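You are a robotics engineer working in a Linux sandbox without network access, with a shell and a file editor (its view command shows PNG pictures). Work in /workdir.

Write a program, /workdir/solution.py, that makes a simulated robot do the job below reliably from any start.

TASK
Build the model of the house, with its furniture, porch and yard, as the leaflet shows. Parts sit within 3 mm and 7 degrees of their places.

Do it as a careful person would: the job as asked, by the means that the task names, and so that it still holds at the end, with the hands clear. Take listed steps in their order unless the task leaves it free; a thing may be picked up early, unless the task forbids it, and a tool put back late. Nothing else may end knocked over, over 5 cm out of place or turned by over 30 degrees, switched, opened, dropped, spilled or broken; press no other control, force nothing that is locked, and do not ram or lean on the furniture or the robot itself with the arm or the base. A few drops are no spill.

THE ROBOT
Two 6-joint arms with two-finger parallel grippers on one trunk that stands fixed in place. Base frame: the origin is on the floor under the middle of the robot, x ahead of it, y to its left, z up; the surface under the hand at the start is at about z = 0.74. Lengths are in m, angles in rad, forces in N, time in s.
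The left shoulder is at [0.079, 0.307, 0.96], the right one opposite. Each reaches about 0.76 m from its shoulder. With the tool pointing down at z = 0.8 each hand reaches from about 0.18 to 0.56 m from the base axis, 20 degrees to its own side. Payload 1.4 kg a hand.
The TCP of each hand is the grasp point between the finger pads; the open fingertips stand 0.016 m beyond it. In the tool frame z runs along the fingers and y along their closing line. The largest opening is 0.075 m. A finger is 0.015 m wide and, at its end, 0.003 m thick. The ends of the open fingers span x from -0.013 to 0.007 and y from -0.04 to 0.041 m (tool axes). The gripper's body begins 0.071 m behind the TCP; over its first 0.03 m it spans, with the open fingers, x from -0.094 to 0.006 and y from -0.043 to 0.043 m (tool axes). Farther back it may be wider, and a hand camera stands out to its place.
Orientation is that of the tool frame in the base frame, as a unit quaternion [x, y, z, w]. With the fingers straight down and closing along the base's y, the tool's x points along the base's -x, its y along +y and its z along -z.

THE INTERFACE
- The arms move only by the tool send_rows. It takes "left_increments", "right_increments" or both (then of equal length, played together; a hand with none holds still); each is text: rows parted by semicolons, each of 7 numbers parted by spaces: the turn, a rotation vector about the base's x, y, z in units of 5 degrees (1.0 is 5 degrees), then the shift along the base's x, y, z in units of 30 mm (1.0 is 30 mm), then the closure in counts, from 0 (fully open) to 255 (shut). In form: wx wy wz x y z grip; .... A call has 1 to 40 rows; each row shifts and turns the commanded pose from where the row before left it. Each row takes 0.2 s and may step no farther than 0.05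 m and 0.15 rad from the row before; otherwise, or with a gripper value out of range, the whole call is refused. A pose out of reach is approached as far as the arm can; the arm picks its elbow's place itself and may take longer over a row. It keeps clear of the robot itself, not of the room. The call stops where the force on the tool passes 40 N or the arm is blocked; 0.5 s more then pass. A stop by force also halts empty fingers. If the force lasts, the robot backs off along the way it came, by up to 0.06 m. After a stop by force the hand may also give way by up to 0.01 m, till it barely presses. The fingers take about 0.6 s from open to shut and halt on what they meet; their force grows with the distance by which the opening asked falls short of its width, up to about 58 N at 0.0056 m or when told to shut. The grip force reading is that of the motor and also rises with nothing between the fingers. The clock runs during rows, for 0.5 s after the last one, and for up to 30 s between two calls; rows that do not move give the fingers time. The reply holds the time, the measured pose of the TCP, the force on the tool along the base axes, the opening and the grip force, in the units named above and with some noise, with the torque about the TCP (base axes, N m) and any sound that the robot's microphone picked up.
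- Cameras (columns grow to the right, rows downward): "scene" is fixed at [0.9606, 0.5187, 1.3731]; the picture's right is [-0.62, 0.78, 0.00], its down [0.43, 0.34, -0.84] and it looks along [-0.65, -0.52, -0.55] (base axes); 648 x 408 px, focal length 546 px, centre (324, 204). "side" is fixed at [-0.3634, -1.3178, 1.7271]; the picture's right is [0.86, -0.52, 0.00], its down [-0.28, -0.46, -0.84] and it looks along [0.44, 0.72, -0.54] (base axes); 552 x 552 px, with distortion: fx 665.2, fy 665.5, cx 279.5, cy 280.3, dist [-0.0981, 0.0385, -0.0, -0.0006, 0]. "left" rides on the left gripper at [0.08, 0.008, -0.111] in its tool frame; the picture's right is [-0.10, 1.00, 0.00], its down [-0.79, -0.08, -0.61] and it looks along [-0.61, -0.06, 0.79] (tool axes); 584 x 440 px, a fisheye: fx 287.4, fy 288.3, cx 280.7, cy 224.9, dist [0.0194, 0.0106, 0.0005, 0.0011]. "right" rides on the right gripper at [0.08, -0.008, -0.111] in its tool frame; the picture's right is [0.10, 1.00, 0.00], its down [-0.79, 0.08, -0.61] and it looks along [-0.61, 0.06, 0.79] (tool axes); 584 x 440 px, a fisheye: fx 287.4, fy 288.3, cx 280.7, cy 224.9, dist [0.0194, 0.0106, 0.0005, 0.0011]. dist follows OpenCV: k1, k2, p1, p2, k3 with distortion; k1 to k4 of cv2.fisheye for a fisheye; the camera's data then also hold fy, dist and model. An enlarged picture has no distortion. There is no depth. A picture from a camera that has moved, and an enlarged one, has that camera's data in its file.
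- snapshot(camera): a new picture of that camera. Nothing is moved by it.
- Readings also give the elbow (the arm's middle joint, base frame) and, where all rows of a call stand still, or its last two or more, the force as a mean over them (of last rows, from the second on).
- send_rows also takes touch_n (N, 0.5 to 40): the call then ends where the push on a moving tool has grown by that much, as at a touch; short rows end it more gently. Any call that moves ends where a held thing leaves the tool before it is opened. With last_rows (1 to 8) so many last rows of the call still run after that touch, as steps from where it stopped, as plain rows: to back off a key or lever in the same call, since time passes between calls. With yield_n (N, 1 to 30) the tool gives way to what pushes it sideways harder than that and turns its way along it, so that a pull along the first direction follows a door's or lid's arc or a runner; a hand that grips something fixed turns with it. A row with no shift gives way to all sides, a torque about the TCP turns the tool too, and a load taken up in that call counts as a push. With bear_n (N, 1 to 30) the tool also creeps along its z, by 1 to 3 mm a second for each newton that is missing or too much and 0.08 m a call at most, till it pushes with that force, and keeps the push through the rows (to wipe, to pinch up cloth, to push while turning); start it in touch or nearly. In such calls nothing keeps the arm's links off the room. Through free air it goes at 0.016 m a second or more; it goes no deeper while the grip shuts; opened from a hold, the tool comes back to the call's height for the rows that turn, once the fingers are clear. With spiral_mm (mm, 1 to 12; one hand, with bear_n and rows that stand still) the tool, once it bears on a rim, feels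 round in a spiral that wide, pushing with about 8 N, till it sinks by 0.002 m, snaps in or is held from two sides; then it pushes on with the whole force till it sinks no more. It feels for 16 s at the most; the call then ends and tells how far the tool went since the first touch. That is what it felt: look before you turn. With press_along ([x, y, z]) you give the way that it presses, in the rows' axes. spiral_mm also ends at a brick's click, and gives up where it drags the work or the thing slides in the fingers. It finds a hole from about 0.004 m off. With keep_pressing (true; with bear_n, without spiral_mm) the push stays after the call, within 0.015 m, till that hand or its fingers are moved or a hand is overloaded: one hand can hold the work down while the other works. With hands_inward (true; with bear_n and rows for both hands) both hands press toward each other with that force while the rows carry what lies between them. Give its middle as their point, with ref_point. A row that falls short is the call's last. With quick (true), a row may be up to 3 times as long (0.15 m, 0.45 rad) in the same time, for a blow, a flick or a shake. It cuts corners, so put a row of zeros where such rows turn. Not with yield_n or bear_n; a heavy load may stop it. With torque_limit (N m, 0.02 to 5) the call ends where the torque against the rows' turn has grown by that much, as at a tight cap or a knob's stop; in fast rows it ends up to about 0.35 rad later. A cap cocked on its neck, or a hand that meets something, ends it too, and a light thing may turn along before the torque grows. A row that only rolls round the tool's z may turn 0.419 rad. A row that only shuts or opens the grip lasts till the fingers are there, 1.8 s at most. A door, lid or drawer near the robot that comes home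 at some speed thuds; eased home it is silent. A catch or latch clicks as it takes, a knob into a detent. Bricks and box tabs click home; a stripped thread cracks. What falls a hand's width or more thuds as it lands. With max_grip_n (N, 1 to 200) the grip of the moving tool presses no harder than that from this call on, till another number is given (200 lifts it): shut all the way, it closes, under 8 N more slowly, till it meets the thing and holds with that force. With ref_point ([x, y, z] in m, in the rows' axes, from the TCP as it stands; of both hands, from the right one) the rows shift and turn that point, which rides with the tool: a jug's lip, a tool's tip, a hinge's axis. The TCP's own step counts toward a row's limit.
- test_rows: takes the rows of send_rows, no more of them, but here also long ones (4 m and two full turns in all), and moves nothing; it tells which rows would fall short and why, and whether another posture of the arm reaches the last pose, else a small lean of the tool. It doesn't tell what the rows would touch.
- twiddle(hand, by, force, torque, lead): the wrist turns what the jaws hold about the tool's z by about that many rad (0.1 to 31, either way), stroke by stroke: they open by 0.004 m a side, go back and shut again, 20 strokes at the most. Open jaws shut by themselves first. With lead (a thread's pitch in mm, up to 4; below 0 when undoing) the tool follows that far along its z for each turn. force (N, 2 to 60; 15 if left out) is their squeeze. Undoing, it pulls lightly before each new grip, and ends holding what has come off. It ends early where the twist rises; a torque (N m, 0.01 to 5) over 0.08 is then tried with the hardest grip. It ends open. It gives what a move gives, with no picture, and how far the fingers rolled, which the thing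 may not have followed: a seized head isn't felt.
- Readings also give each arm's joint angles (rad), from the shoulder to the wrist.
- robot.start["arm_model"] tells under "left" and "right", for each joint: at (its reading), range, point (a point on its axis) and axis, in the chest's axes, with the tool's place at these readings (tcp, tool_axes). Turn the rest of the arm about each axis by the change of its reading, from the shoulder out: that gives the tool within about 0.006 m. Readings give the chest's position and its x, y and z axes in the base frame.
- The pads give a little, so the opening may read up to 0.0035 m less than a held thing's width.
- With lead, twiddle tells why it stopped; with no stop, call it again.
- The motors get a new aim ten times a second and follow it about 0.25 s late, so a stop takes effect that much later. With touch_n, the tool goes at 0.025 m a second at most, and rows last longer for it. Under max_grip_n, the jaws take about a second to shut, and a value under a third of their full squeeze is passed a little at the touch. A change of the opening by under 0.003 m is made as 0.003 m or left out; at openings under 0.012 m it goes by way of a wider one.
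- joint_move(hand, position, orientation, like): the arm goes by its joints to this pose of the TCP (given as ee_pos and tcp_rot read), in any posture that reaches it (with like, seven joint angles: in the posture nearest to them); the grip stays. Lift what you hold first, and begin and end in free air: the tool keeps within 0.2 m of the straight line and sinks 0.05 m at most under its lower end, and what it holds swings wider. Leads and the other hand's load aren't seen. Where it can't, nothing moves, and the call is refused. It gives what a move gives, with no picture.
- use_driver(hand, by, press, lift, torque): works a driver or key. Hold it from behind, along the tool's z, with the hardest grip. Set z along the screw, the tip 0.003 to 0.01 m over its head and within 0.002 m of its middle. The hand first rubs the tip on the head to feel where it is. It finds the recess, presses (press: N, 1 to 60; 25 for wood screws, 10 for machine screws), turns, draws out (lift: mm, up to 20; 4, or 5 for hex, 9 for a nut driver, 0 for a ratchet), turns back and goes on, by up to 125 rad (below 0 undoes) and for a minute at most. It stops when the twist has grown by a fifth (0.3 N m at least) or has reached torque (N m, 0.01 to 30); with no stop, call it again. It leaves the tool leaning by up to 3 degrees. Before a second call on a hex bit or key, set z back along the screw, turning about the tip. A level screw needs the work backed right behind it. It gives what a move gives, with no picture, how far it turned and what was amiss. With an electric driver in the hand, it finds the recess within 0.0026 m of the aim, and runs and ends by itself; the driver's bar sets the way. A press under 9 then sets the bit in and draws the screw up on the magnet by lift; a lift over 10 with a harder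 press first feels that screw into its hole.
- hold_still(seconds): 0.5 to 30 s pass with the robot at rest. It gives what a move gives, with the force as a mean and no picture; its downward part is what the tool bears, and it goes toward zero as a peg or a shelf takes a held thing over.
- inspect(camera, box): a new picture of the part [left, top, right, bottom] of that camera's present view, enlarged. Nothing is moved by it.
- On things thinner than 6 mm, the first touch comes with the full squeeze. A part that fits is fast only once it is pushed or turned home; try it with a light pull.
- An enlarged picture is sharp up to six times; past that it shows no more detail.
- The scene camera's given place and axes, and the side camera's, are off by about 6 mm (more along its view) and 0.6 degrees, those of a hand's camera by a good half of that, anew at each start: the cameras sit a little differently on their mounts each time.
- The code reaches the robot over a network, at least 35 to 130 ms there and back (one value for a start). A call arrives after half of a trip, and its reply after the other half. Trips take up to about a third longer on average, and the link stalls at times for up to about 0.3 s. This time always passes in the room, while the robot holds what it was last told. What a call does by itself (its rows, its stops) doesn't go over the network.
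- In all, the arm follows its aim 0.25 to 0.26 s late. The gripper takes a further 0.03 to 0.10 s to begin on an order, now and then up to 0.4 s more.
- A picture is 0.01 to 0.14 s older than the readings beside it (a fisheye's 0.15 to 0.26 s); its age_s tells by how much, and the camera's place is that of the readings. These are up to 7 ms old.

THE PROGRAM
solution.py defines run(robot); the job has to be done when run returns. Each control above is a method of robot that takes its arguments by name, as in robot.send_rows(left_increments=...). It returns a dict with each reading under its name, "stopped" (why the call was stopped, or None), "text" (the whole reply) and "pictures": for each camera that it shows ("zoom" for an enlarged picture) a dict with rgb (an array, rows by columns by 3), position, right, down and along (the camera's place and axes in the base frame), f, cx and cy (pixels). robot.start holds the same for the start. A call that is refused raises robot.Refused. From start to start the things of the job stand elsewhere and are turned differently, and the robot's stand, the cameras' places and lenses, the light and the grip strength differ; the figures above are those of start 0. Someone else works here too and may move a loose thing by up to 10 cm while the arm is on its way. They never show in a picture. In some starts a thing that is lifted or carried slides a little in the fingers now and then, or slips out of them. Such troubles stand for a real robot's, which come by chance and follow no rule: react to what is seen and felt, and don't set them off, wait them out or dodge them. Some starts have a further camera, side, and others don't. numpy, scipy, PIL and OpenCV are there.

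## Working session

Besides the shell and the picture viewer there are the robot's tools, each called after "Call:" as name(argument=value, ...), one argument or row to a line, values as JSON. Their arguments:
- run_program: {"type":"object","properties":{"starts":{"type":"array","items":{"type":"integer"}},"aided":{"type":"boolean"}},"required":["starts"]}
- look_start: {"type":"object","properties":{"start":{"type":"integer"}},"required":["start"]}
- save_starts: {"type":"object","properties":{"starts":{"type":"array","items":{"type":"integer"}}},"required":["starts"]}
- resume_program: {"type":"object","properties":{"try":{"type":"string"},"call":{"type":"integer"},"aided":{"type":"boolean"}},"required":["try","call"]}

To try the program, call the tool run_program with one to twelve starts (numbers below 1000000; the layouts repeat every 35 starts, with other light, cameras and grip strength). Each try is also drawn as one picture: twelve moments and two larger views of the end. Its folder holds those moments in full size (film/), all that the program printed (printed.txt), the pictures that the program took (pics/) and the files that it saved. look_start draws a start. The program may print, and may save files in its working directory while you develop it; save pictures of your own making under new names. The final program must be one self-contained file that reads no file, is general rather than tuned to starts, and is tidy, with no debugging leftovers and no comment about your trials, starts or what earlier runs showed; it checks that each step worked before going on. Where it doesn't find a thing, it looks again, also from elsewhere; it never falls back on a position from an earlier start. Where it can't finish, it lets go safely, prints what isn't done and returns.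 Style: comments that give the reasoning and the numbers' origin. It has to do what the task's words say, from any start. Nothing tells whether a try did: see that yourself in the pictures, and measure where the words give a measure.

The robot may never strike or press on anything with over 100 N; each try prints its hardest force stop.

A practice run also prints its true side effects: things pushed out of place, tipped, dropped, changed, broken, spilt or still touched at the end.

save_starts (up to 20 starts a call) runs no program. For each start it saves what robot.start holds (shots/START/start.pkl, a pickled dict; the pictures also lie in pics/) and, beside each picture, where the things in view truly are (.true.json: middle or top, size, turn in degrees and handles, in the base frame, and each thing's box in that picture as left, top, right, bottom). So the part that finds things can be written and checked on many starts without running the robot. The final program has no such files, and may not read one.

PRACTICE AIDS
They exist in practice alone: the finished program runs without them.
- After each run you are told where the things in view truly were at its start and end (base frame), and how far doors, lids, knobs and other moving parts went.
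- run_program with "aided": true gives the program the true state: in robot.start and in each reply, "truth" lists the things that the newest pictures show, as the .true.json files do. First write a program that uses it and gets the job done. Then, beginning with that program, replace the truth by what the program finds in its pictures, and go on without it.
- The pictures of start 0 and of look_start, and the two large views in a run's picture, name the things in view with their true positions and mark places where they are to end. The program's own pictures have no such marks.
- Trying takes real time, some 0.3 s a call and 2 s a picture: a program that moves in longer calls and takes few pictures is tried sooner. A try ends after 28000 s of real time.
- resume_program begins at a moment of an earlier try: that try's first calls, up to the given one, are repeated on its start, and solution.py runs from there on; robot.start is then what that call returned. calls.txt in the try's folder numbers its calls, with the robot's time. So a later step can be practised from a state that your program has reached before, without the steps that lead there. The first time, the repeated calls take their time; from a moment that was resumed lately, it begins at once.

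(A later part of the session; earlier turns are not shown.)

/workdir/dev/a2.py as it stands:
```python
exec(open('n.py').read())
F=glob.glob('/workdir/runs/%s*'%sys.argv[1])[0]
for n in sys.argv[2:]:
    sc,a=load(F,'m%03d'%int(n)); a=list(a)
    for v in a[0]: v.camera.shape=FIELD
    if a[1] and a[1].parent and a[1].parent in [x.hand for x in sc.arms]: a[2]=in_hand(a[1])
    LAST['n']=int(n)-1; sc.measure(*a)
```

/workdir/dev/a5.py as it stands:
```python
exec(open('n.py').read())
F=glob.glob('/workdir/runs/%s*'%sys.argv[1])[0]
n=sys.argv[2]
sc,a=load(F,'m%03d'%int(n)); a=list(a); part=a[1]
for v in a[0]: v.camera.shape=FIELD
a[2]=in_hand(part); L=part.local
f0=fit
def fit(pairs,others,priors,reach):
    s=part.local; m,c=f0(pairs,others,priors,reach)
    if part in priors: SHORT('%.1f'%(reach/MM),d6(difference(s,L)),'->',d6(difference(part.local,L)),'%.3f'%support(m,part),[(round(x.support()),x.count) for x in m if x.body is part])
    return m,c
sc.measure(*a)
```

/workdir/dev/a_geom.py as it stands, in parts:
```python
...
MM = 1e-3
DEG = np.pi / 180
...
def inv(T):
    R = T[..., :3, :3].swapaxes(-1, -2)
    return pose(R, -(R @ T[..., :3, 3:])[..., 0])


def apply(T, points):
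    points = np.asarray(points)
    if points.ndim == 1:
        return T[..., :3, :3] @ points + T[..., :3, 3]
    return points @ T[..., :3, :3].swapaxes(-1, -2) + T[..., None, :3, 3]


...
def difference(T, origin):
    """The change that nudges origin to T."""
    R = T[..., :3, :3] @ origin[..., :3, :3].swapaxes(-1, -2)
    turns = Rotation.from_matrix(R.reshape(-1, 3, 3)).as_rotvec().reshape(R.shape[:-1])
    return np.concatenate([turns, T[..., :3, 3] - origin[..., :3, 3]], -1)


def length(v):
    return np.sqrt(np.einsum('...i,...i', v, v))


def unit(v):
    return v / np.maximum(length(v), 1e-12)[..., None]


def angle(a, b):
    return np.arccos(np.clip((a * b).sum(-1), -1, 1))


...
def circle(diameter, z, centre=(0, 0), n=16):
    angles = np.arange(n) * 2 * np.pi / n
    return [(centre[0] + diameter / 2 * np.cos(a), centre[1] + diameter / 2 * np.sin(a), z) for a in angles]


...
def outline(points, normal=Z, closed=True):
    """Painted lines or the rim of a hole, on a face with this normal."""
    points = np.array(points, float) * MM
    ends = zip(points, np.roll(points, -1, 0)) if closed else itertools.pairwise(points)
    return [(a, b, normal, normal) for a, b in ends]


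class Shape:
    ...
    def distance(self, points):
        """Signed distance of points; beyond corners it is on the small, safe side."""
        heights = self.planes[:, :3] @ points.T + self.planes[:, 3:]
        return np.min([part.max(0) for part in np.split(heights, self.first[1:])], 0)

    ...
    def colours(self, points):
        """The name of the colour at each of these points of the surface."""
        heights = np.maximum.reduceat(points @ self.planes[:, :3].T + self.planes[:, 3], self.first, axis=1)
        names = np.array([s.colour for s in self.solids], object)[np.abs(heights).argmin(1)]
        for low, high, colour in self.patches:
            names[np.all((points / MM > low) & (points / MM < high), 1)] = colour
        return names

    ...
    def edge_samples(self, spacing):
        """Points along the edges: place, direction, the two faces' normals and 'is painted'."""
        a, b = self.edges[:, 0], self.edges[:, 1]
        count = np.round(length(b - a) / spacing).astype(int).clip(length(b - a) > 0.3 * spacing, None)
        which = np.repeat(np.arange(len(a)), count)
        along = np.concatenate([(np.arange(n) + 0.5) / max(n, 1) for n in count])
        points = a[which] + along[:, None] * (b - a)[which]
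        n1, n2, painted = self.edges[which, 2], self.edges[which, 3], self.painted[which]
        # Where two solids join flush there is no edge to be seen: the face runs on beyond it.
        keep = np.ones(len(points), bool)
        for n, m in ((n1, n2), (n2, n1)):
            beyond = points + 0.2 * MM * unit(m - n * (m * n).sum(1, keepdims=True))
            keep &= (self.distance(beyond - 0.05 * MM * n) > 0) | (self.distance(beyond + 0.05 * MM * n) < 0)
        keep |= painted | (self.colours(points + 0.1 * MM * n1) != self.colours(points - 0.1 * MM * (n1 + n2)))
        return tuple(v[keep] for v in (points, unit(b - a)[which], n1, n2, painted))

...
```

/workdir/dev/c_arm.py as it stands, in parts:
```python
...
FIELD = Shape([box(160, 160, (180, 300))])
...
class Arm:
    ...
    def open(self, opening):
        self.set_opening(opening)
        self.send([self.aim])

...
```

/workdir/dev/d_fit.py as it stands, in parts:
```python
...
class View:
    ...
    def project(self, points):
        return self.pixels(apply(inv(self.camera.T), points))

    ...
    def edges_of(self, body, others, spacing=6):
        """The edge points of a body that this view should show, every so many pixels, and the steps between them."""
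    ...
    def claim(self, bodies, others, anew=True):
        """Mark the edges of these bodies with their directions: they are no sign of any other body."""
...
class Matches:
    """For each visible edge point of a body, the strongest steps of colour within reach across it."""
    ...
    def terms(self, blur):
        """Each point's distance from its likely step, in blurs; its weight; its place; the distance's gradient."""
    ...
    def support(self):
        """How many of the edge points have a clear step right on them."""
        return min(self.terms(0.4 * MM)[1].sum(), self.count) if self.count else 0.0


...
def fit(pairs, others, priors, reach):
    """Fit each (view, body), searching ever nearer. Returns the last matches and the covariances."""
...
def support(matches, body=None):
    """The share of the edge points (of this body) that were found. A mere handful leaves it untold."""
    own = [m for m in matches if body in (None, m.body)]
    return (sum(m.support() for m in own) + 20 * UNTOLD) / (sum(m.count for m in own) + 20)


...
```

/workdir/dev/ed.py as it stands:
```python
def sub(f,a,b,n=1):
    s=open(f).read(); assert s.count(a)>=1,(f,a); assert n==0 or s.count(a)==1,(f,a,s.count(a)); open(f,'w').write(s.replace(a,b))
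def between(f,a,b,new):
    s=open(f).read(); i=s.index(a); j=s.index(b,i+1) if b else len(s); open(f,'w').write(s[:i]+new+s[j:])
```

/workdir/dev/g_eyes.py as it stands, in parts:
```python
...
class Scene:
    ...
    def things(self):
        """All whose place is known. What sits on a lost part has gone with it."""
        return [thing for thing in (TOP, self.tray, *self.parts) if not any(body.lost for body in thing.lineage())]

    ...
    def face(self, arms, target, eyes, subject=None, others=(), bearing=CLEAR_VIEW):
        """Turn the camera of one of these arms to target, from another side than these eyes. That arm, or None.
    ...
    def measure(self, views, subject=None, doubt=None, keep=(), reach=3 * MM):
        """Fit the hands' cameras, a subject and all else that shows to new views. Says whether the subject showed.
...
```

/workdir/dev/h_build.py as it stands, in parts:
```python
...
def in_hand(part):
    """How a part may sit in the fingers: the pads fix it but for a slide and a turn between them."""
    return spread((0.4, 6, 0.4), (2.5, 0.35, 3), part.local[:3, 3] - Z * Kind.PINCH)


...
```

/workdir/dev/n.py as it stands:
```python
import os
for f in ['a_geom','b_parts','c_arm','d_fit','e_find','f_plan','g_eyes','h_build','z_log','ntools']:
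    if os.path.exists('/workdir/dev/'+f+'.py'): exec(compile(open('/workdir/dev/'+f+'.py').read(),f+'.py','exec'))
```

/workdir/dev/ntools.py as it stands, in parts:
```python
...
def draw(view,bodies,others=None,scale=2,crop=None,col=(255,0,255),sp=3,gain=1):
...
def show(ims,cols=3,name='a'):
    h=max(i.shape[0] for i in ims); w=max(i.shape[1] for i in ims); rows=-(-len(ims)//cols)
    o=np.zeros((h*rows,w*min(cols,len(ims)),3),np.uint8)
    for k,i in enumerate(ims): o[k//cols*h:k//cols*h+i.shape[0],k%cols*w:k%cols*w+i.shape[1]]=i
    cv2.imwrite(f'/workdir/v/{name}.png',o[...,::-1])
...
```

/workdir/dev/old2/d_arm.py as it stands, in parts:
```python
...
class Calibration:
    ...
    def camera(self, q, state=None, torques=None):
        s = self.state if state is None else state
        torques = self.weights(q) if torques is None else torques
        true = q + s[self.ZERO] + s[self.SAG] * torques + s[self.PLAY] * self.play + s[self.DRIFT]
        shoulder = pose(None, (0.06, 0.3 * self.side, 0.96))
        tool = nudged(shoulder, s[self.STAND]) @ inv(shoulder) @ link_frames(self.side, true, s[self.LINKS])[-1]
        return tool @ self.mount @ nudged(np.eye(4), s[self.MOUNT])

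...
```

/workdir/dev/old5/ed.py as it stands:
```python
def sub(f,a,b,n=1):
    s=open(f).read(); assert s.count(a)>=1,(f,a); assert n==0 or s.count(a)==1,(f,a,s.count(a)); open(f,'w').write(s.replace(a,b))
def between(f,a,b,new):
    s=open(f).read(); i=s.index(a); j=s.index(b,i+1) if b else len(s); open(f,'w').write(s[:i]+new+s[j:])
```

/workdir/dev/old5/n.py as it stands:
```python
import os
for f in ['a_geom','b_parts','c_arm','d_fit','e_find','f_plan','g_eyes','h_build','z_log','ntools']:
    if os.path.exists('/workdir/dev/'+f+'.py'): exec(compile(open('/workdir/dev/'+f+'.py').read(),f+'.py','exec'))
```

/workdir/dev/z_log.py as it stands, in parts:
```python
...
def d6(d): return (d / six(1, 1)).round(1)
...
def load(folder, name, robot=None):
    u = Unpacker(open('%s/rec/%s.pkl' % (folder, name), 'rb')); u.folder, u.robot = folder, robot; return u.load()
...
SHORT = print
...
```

```bash
cd /workdir/dev && cat > p3.py <<'E'
from ed import *
between('a_geom.py','        crease = (np.minimum(c1','        ok &= np.diff(','''        shortening = length(np.cross(along, sight))
        # Of a face that is seen edge-on only the near edges count, as the far ones would be taken for them.
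        ok = np.where((n1 * n2).sum(1) < 0.8, np.maximum(c1, c2) > 0.09, c1 * c2 < 0)
        ok = np.where(painted, c1 > 0.15, ok) & (shortening > 0.25)
''')
E
python3 p3.py; sed -n 226,240p a_geom.py; export OMP_NUM_THREADS=1; python3 a5.py 024_start9 164; python3 a2.py 024_start9 158 159 160 161 162 163 164 165 166 167| cut -c1-200
```

```text
    def seen_edges(self, eye, spacing):
        """The edge points that show from eye, were nothing in the way: place and direction; a foreshortened edge has fewer."""
        points, along, n1, n2, painted = self.edge_samples(2.0 ** np.round(np.log2(spacing)))
        sight = unit(eye - points)
        c1, c2 = (n1 * sight).sum(1), (n2 * sight).sum(1)
        shortening = length(np.cross(along, sight))
        # Of a face that is seen edge-on only the near edges count, as the far ones would be taken for them.
        ok = np.where((n1 * n2).sum(1) < 0.8, np.maximum(c1, c2) > 0.09, c1 * c2 < 0)
        ok = np.where(painted, c1 > 0.15, ok) & (shortening > 0.25)
        ok &= np.diff(np.floor(np.cumsum(shortening)), prepend=0) > 0
        ok[ok] = self.cast(eye, -sight[ok]) > length(eye - points[ok]) - 0.3 * MM
        return points[ok], along[ok] / shortening[ok, None]

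    def core(self):
1.2 [0. 0. 0. 0. 0. 0.] -> [-1.17 -0.26 -1.04 -0.74  1.54 -0.18] 0.659 [(24, np.int64(33)), (243, np.int64(364))]
2.5 [0. 0. 0. 0. 0. 0.] -> [-1.19 -0.39 -1.05 -0.84  1.56 -0.17] 0.665 [(25, np.int64(34)), (242, np.int64(360))]
2.5 [-0.31 -0.19  0.1  -0.49  0.5  -0.4 ] -> [-1.13 -0.34 -1.06 -0.8   1.52 -0.18] 0.665 [(25, np.int64(34)), (242, np.int64(360))]
2.5 [-0.24  0.65  1.04  0.23  0.12  0.13] -> [-1.18 -0.4  -1.02 -0.84  1.57 -0.16] 0.669 [(25, np.int64(34)), (243, np.int64(359))]
2.5 [-0.37  1.28  0.37  0.38  1.21 -1.41] -> [-1.24 -0.39 -1.09 -0.86  1.64 -0.18] 0.665 [(24, np.int64(33)), (242, np.int64(359))]
2.5 [ 0.27 -1.16 -0.07 -0.94 -0.31  1.03] -> [-1.35 -0.38 -0.88 -0.82  1.65 -0.18] 0.663 [(27, np.int64(37)), (242, np.int64(361))]
2.5 [-0.51  0.9  -0.02 -1.38  0.53 -0.19] -> [-1.19 -0.4  -1.08 -0.84  1.58 -0.17] 0.664 [(25, np.int64(34)), (242, np.int64(360))]
1.5 [-1.18 -0.4  -1.02 -0.84  1.57 -0.16] -> [-1.19 -0.35 -1.1  -0.89  1.58 -0.32] 0.668 [(24, np.int64(34)), (242, np.int64(357))]
  m1 c0 p[-1, -1] ok 0.9s lawn_base 0.61/23 short_blu 0.67/391 | cam[ 0.01  0.01  0.03 -0.03  0.04  0.17] cam[-0.02 -0.08 -0.11  0.23  0.03 -0.26] short_blu[-1.19 -0.35 -1.1  -0.89  1.58 -0.32]
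  m158 c0 p[-1, -1] ok 0.9s lawn_base 0.66/46 long_blue 0.77/611 | cam[ 0.01 -0.01  0.   -0.01 -0.16 -0.1 ] cam[-0.03 -0.02 -0.01  0.13  0.16  0.01] long_blue[ 0.05 -0.05  0.08 -0.13 -0.11  0.  ]
  m159 c0 p[-1, -1] ok 0.9s lawn_base 0.69/86 long_blue 0.75/548 | cam[ 0.   -0.02 -0.01  0.03 -0.2  -0.19] cam[ 0.01 -0.04 -0.    0.3   0.19 -0.08] long_blue[-0.08  0.02  0.1   0.02  0.02 -0.  ]
  m160 c0 p[-1, -1] ok 0.9s lawn_base 0.72/116 long_blue 0.83/551 | cam[ 0.01  0.   -0.03  0.03 -0.1   0.05] cam[-0.05 -0.05  0.05  0.08  0.23  0.19] long_blue[ 0.11  0.    0.   -0.17  0.24  0.06]
  m161 c0 p[-1] ok 0.2s lawn_base 0.49/29 short_blu 0.72/104 | cam[-0.08  0.1   0.07  0.7  -0.35 -0.52] short_blu[ 0.16 -0.09  0.13 -0.17 -0.    0.49]
  m162 c0 p[-1, -1] ok 0.8s lawn_base 0.56/18 short_blu 0.68/372 | cam[-0.01 -0.    0.06 -0.05 -0.46  0.14] cam[ 0.03 -0.04 -0.06  0.21  0.76 -0.2 ] short_blu[-1.47 -0.14 -0.85  0.21  1.76 -0.32]
  m163 c0 p[-1, -1] ok 0.8s lawn_base 0.60/22 short_blu 0.67/413 | cam[ 0.    0.    0.03 -0.09 -0.11  0.21] cam[-0.01  0.   -0.09  0.46  0.4  -0.53] short_blu[ 0.31  0.43  0.17  0.61 -0.36 -0.16]
  m164 c0 p[-1, -1] ok 0.8s lawn_base 0.61/23 short_blu 0.67/391 | cam[ 0.01  0.01  0.03 -0.03  0.05  0.18] cam[-0.02 -0.08 -0.11  0.23  0.03 -0.27] short_blu[-1.25 -0.38 -1.08 -0.92  1.64 -0.33]
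  m165 c0 p[-1, -1] ok 0.8s lawn_base 0.65/41 short_blu 0.67/276 | cam[ 0.01 -0.02 -0.02 -0.05 -0.33 -0.  ] cam[ 0.03  0.05  0.01  0.17  0.47 -0.49] short_blu[0.05 0.38 0.2  0.95 0.07 0.21]
  m166 c0 p[-1, -1] ok 0.8s lawn_base 0.63/38 short_blu 0.66/257 | cam[ 0.    0.04 -0.   -0.27 -0.15 -0.06] cam[ 0.04 -0.03 -0.12  0.14  0.26 -0.44] short_blu[-0.75 -0.08 -0.18  0.02 -0.06  0.09]
  m167 c0 p[-1, -1] ok 0.8s lawn_base 0.64/38 short_blu 0.69/260 | cam[-0.01  0.03  0.01 -0.   -0.02 -0.31] cam[-0.08  0.06 -0.13  0.24  0.   -0.86] short_blu[ 0.15 -0.09 -0.38 -0.3   0.54 -0.47]
```

```bash
cd /workdir/dev && cat > a6.py <<'E'
exec(open('n.py').read())
F=glob.glob('/workdir/runs/%s*'%sys.argv[1])[0]; ims=[]
for n in sys.argv[2:]:
    sc,a=load(F,'m%03d'%int(n)); a=list(a); part=a[1]
    for v in a[0]: v.camera.shape=FIELD
    a[2]=in_hand(part); L=part.local; sc.measure(*a); L2=part.local
    for v in a[0]:
        part.local=L; v.claim([t for t in sc.things[1:] if t is not part],sc.things)
        m,c=fit([(v,part)],sc.things,{part:(L,a[2])},1.2*MM); SHORT(n,d6(difference(part.local,L)),support(m), d6(np.sqrt(np.diag(c[part]))))
    v=a[0][0]
    for part.local in (L,L2):
        p=v.project(part.corners); c=(p.min(0)+p.max(0))/2; h=(p.max(0)-p.min(0)).max()/2+10; s=900/(2*h); crop=[c[0]-h/3.5,c[1]-h,c[0]+h/3.5,c[1]+h]
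        m=Matches(v,part,sc.things,1.2*MM); r,w,world,nn=m.terms(.6*MM)
        im=draw(v,[],scale=s,gain=1.2)
        for P,ww,rr,k in zip(world,w,r,nn):
            u=(v.project(np.array([P,P-k/(k@k)*rr]))+.5)*s-.5
            cv2.circle(im,tuple(u[0].round().astype(int)),2,(255,int(255*(1-ww)),255),-1); cv2.line(im,*map(tuple,u.round().astype(int)),(255,0,0))
        ims.append(im[max(0,int(crop[1]*s)):int(crop[3]*s),int(crop[0]*s):int(crop[2]*s)])
show(ims,6)
E
export OMP_NUM_THREADS=1; python3 a6.py 024_start9 162 163 164
```

```text
  m1 c0 p[-1, -1] ok 0.8s lawn_base 0.56/18 short_blu 0.68/372 | cam[-0.01 -0.    0.06 -0.05 -0.46  0.14] cam[ 0.03 -0.04 -0.06  0.21  0.76 -0.2 ] short_blu[-1.47 -0.14 -0.85  0.21  1.76 -0.32]
162 [-0.26  0.5  -0.15  1.06  0.26 -1.05] 0.5779253685230701 [0.16 0.25 0.21 0.36 0.18 0.52]
162 [ 0.06  0.11  0.55  0.41  1.25 -0.38] 0.6966015306369612 [0.29 0.11 0.3  0.1  0.3  0.07]
  m2 c0 p[-1, -1] ok 0.8s lawn_base 0.60/22 short_blu 0.67/413 | cam[ 0.    0.    0.03 -0.09 -0.11  0.21] cam[-0.01  0.   -0.09  0.46  0.39 -0.53] short_blu[ 0.32  0.43  0.18  0.62 -0.37 -0.16]
163 [ 0.33  0.67  0.22  0.86 -0.44 -0.71] 0.6270619428387869 [0.11 0.25 0.18 0.36 0.11 0.52]
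163 [ 0.04  0.29  0.24  0.26  0.94 -0.28] 0.6781784618502384 [0.27 0.11 0.3  0.09 0.27 0.07]
  m3 c0 p[-1, -1] ok 0.8s lawn_base 0.61/23 short_blu 0.67/391 | cam[ 0.01  0.01  0.03 -0.03  0.05  0.16] cam[-0.02 -0.08 -0.11  0.22  0.03 -0.26] short_blu[-1.2  -0.35 -1.1  -0.9   1.59 -0.32]
164 [-1.38  0.33 -1.34 -0.31  1.76 -0.38] 0.629706596989253 [0.12 0.22 0.18 1.02 0.11 1.25]
164 [ 0.74  0.1  -0.01 -0.32  0.27 -0.29] 0.684804122109101 [0.25 0.11 0.28 0.11 0.26 0.07]
```

View /workdir/v/a.png

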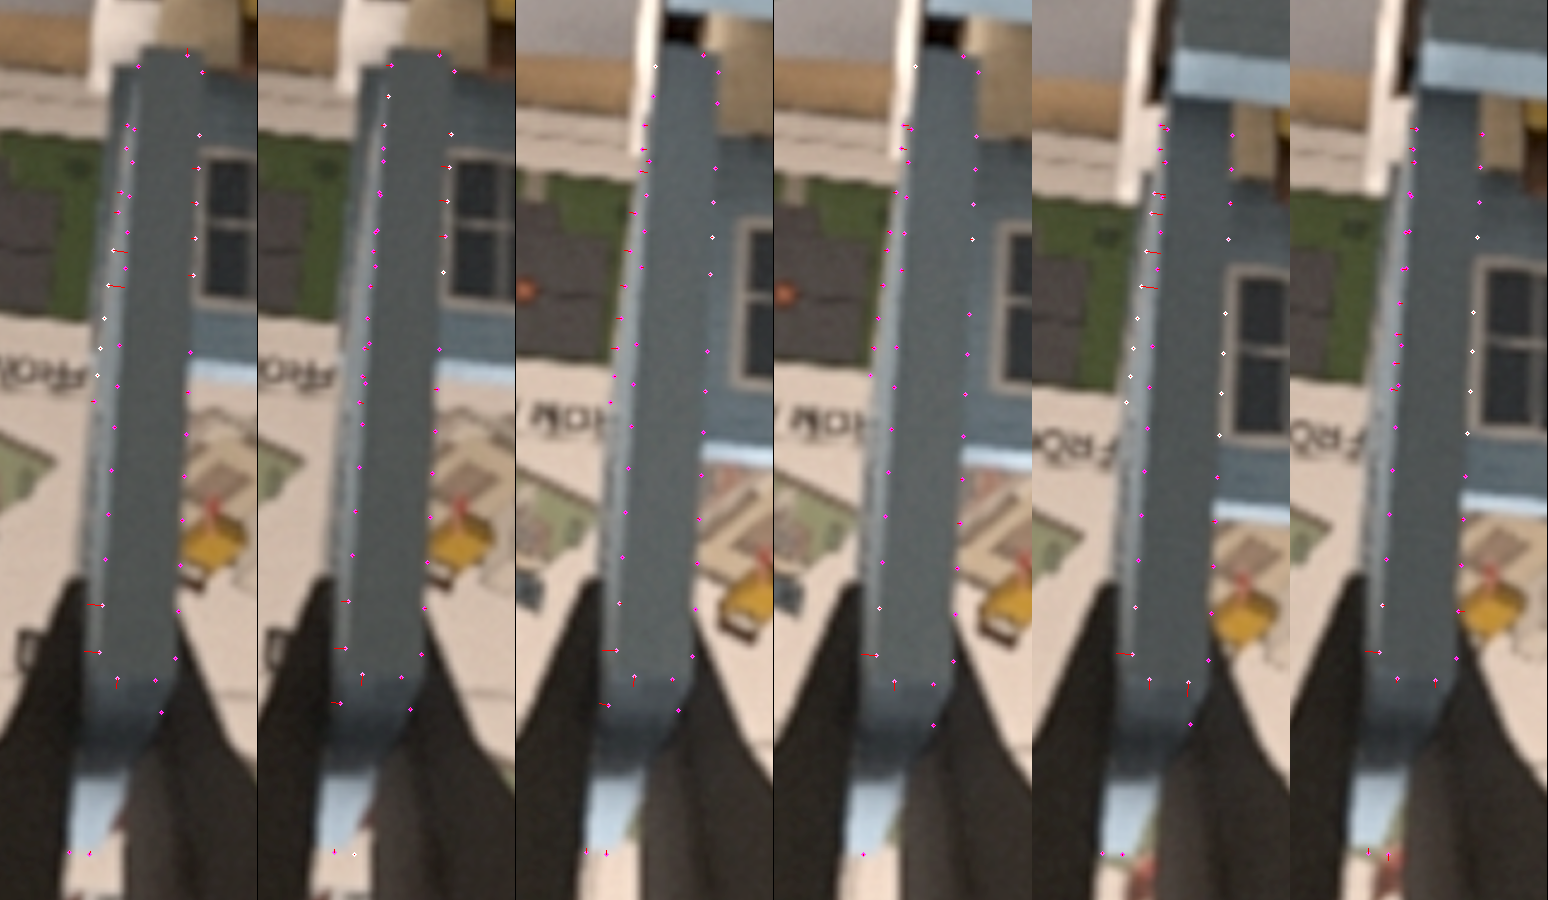

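```bash
cd /workdir/dev && cat > p3.py <<'E'
from ed import *
between('a_geom.py','        ok = np.where((n1 * n2)','        ok &= np.diff(','''        ok = np.where(painted | ((n1 * n2).sum(1) < 0.8), np.maximum(c1, c2) > 0.15, c1 * c2 < 0) & (shortening > 0.25)
''')
E
python3 p3.py; export OMP_NUM_THREADS=1; python3 a2.py 024_start9 162 163 164 165 166 167 169 170 171 172 173| cut -c1-200
```

```text
  m162 c0 p[-1, -1] ok 0.8s lawn_base 0.56/18 short_blu 0.68/369 | cam[-0.01 -0.    0.06 -0.07 -0.46  0.17] cam[ 0.03 -0.04 -0.06  0.25  0.76 -0.24] short_blu[-1.51 -0.18 -0.79  0.21  1.76 -0.39]
  m163 c0 p[-1, -1] ok 0.8s lawn_base 0.60/22 short_blu 0.67/413 | cam[ 0.    0.    0.03 -0.1  -0.13  0.22] cam[-0.02  0.   -0.09  0.47  0.41 -0.54] short_blu[ 0.33  0.44  0.19  0.62 -0.38 -0.2 ]
  m164 c0 p[-1, -1] ok 0.8s lawn_base 0.61/23 short_blu 0.67/390 | cam[ 0.01  0.01  0.03 -0.04  0.05  0.19] cam[-0.02 -0.08 -0.12  0.23  0.04 -0.28] short_blu[-1.23 -0.37 -1.06 -0.92  1.62 -0.35]
  m165 c0 p[-1, -1] ok 0.8s lawn_base 0.65/41 short_blu 0.66/275 | cam[ 0.01 -0.02 -0.02 -0.05 -0.27  0.04] cam[ 0.03  0.05  0.01  0.16  0.43 -0.49] short_blu[-0.02  0.38  0.29  0.94  0.17  0.22]
  m166 c0 p[-1, -1] ok 0.8s lawn_base 0.63/38 short_blu 0.66/256 | cam[ 0.    0.04 -0.01 -0.28 -0.16 -0.01] cam[ 0.04 -0.02 -0.11  0.17  0.25 -0.42] short_blu[-0.75 -0.13 -0.29 -0.02 -0.07  0.04]
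  m167 c0 p[-1, -1] ok 0.8s lawn_base 0.64/38 short_blu 0.69/263 | cam[-0.01  0.03  0.   -0.   -0.03 -0.33] cam[-0.08  0.06 -0.13  0.25 -0.01 -0.84] short_blu[ 0.15  0.12 -0.37 -0.5   0.54 -0.5 ]
  m169 c0 p[-1, -1] ok 0.8s lawn_base 0.61/28 short_blu 0.70/375 | cam[-0.02  0.03  0.   -0.3  -0.75 -0.36] cam[ 0.08  0.02 -0.05 -0.21  0.23 -0.23] short_blu[-0.18 -0.21  0.33 -1.35  0.06 -0.57]
  m170 c0 p[-1, -1] ok 0.8s lawn_base 0.61/30 short_blu 0.70/377 | cam[-0.01 -0.06  0.   -0.18 -0.5  -0.04] cam[-0.    0.   -0.01 -0.01  0.19 -0.05] short_blu[-0.24 -0.02  0.36 -0.04  0.13 -0.01]
  m171 c0 p[-1, -1] ok 0.8s lawn_base 0.61/31 short_blu 0.74/400 | cam[-0.1  -0.15  0.09  0.52 -0.12  0.26] cam[ 0.02  0.01 -0.04 -0.17 -0.21  0.09] short_blu[-0.15  0.31  0.41  0.64 -0.01  0.26]
  m172 c0 p[-1, -1] ok 0.8s lawn_base 0.64/57 short_blu 0.75/301 | cam[-0.03  0.01  0.08  0.21 -0.22 -0.32] cam[ 0.    0.01  0.01 -0.15  0.11  0.12] short_blu[ 0.   -0.21  0.45 -0.59 -0.09 -0.62]
  m173 c0 p[-1, -1] ok 2.1s lawn_base 0.58/59 short_blu 0.72/286 | cam[-0.06  0.    0.07  0.07 -0.17  0.28] cam[-0.01 -0.07  0.06  0.18  0.41  0.01] short_blu[ 0.02 -0.09  0.36  0.01 -0.13 -0.05]
```

```bash
cd /workdir/dev && cat > a7.py <<'E'
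exec(open('n.py').read())
F=glob.glob('/workdir/runs/%s*'%sys.argv[1])[0]
sc,a=load(F,'m164'); part=a[1]; v=a[0][0]
eye=apply(inv(part.T),v.eye); SHORT(eye/MM)
P,al=v.edges_of(part,sc.things); SHORT((P/MM).round(1)[:44].tolist())
E
python3 a7.py 024_start9
```

```text
[-151.062   -7.293   90.457]
[[-48.0, -3.0, 9.7], [-48.0, -3.0, 13.6], [-48.0, -3.0, 17.4], [-48.0, -3.0, 21.3], [-48.0, -3.0, 25.2], [-48.0, -3.0, 32.9], [-48.0, -3.0, 36.8], [-48.0, -3.0, 40.7], [-48.0, -3.0, 44.6], [-48.0, -3.0, 48.4], [-48.0, -3.0, 52.3], [-48.0, -3.0, 56.2], [-48.0, -3.0, 60.1], [-48.0, 3.0, 9.7], [-48.0, 3.0, 13.6], [-48.0, 3.0, 17.4], [-48.0, 3.0, 21.3], [-48.0, 3.0, 29.1], [-48.0, 3.0, 32.9], [-48.0, 3.0, 36.8], [-48.0, 3.0, 40.7], [-48.0, 3.0, 44.6], [-48.0, 3.0, 48.4], [-48.0, 3.0, 52.3], [-48.0, 3.0, 56.2], [-48.0, 3.0, 60.1], [-48.0, -1.5, 62.0], [-48.0, 1.5, 62.0], [-34.6, 3.0, 62.0], [-24.0, -3.0, 0.0], [-20.0, -3.0, 0.0], [-12.0, -3.0, 0.0], [-4.0, -3.0, 0.0], [4.0, -3.0, 0.0], [12.0, -3.0, 0.0], [20.0, -3.0, 0.0], [28.0, -3.0, 0.0], [-30.0, -3.0, -1.6], [-30.0, -3.0, -4.9]]
```

```bash
cd /workdir/dev && cat > p3.py <<'E'
from ed import *
between('a_geom.py','''        """Points along the edges: place''','        a, b = self.edges[:, 0]','''        """Points along the edges: place, direction, and the normals of the two faces that meet there."""
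''')
between('a_geom.py','        # Where two solids join flush','    def seen_edges','''        keep, normals = np.ones(len(points), bool), []
        for n, m in ((n1, n2), (n2, n1)):
            beyond, off = 0.2 * MM * unit(m - n * (m * n).sum(1, keepdims=True)), 0.05 * MM * n
            # Where two solids join flush there is no edge to be seen: the face runs on beyond it.
            keep &= (self.distance(points + beyond - off) > 0) | (self.distance(points + beyond + off) < 0)
            # A face that is covered by another solid leaves the edge a mere line on the other face.
            normals.append(np.where(self.distance(points - beyond + off)[:, None] < 0, m, n))
        keep |= painted | (self.colours(points + 0.1 * MM * n1) != self.colours(points - 0.1 * MM * (n1 + n2)))
        return tuple(v[keep] for v in (points, unit(b - a)[which], *normals))

''')
sub('a_geom.py','points, along, n1, n2, painted = self.edge_samples','points, along, n1, n2 = self.edge_samples')
between('a_geom.py','        # Of a face that is seen edge-on','        ok &= np.diff(','''        # The facets of a round body show only as its outline. Lines on a face that is seen edge-on can't be told apart.
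        facets = (1 * DEG < angle(n1, n2)) & (angle(n1, n2) < 37 * DEG)
        ok = np.where(facets, c1 * c2 < 0, np.maximum(c1, c2) > 0.15) & (shortening > 0.25)
''')
E
python3 p3.py; export OMP_NUM_THREADS=1; python3 a2.py 024_start9 162 163 164 165 166 167 169 170 171 172 173| cut -c1-200
```

```text
  m162 c0 p[-1, -1] ok 0.9s lawn_base 0.56/18 short_blu 0.70/364 | cam[-0.01  0.    0.06 -0.06 -0.53  0.13] cam[ 0.03 -0.05 -0.06  0.25  0.8  -0.28] short_blu[-0.39  0.07 -0.05  0.58  0.44 -0.39]
  m163 c0 p[-1, -1] ok 0.9s lawn_base 0.60/22 short_blu 0.67/403 | cam[ 0.   -0.    0.03 -0.1  -0.12  0.21] cam[-0.01  0.01 -0.09  0.47  0.39 -0.51] short_blu[-0.3   0.31 -0.28  0.4   0.39 -0.25]
  m164 c0 p[-1, -1] ok 0.8s lawn_base 0.61/23 short_blu 0.68/388 | cam[ 0.01  0.    0.03 -0.03 -0.01  0.15] cam[-0.01 -0.06 -0.11  0.24  0.05 -0.2 ] short_blu[ 0.07  0.03 -0.2  -0.23  0.03 -0.23]
  m165 c0 p[-1, -1] ok 0.9s lawn_base 0.65/41 short_blu 0.65/270 | cam[ 0.02 -0.03 -0.02 -0.05 -0.26  0.06] cam[ 0.03  0.05  0.01  0.16  0.43 -0.48] short_blu[-0.14  0.35  0.27  0.9   0.32  0.21]
  m166 c0 p[-1, -1] ok 0.8s lawn_base 0.64/38 short_blu 0.69/214 | cam[ 0.    0.02 -0.02 -0.25 -0.08  0.02] cam[ 0.04 -0.01 -0.09  0.16  0.14 -0.36] short_blu[-0.    0.    0.29  0.01  0.17 -0.  ]
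  m167 c0 p[-1, -1] ok 0.9s lawn_base 0.64/38 short_blu 0.70/256 | cam[-0.01  0.03  0.01 -0.01 -0.03 -0.3 ] cam[-0.08  0.06 -0.13  0.25 -0.   -0.85] short_blu[ 0.21  0.23 -0.36 -0.63  0.58 -0.45]
  m169 c0 p[-1, -1] ok 0.9s lawn_base 0.61/28 short_blu 0.70/365 | cam[-0.02  0.03 -0.   -0.3  -0.7  -0.35] cam[ 0.08  0.03 -0.06 -0.28  0.12 -0.16] short_blu[ 0.28 -0.24  0.25 -1.42 -0.44 -0.66]
  m170 c0 p[-1, -1] ok 0.9s lawn_base 0.61/30 short_blu 0.70/370 | cam[-0.01 -0.06  0.   -0.19 -0.47 -0.04] cam[-0.    0.   -0.02 -0.07  0.14  0.01] short_blu[-0.04 -0.04  0.4  -0.06 -0.09 -0.06]
  m171 c0 p[-1, -1] ok 1.0s lawn_base 0.61/31 short_blu 0.74/396 | cam[-0.1  -0.15  0.08  0.53 -0.1   0.24] cam[ 0.02  0.01 -0.04 -0.17 -0.22  0.1 ] short_blu[-0.1   0.3   0.41  0.62 -0.07  0.24]
  m172 c0 p[-1, -1] ok 0.9s lawn_base 0.64/57 short_blu 0.75/295 | cam[-0.03  0.01  0.08  0.21 -0.22 -0.33] cam[ 0.    0.01  0.01 -0.16  0.11  0.13] short_blu[ 0.01 -0.2   0.45 -0.59 -0.1  -0.63]
  m173 c0 p[-1, -1] ok 2.2s lawn_base 0.57/59 short_blu 0.71/283 | cam[-0.06  0.01  0.07  0.07 -0.17  0.28] cam[-0.01 -0.07  0.06  0.17  0.42 -0.  ] short_blu[-0.02 -0.09  0.34  0.02 -0.08 -0.04]
```

```bash
cd /workdir/dev && ./mk
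```

```text
(no output)
```

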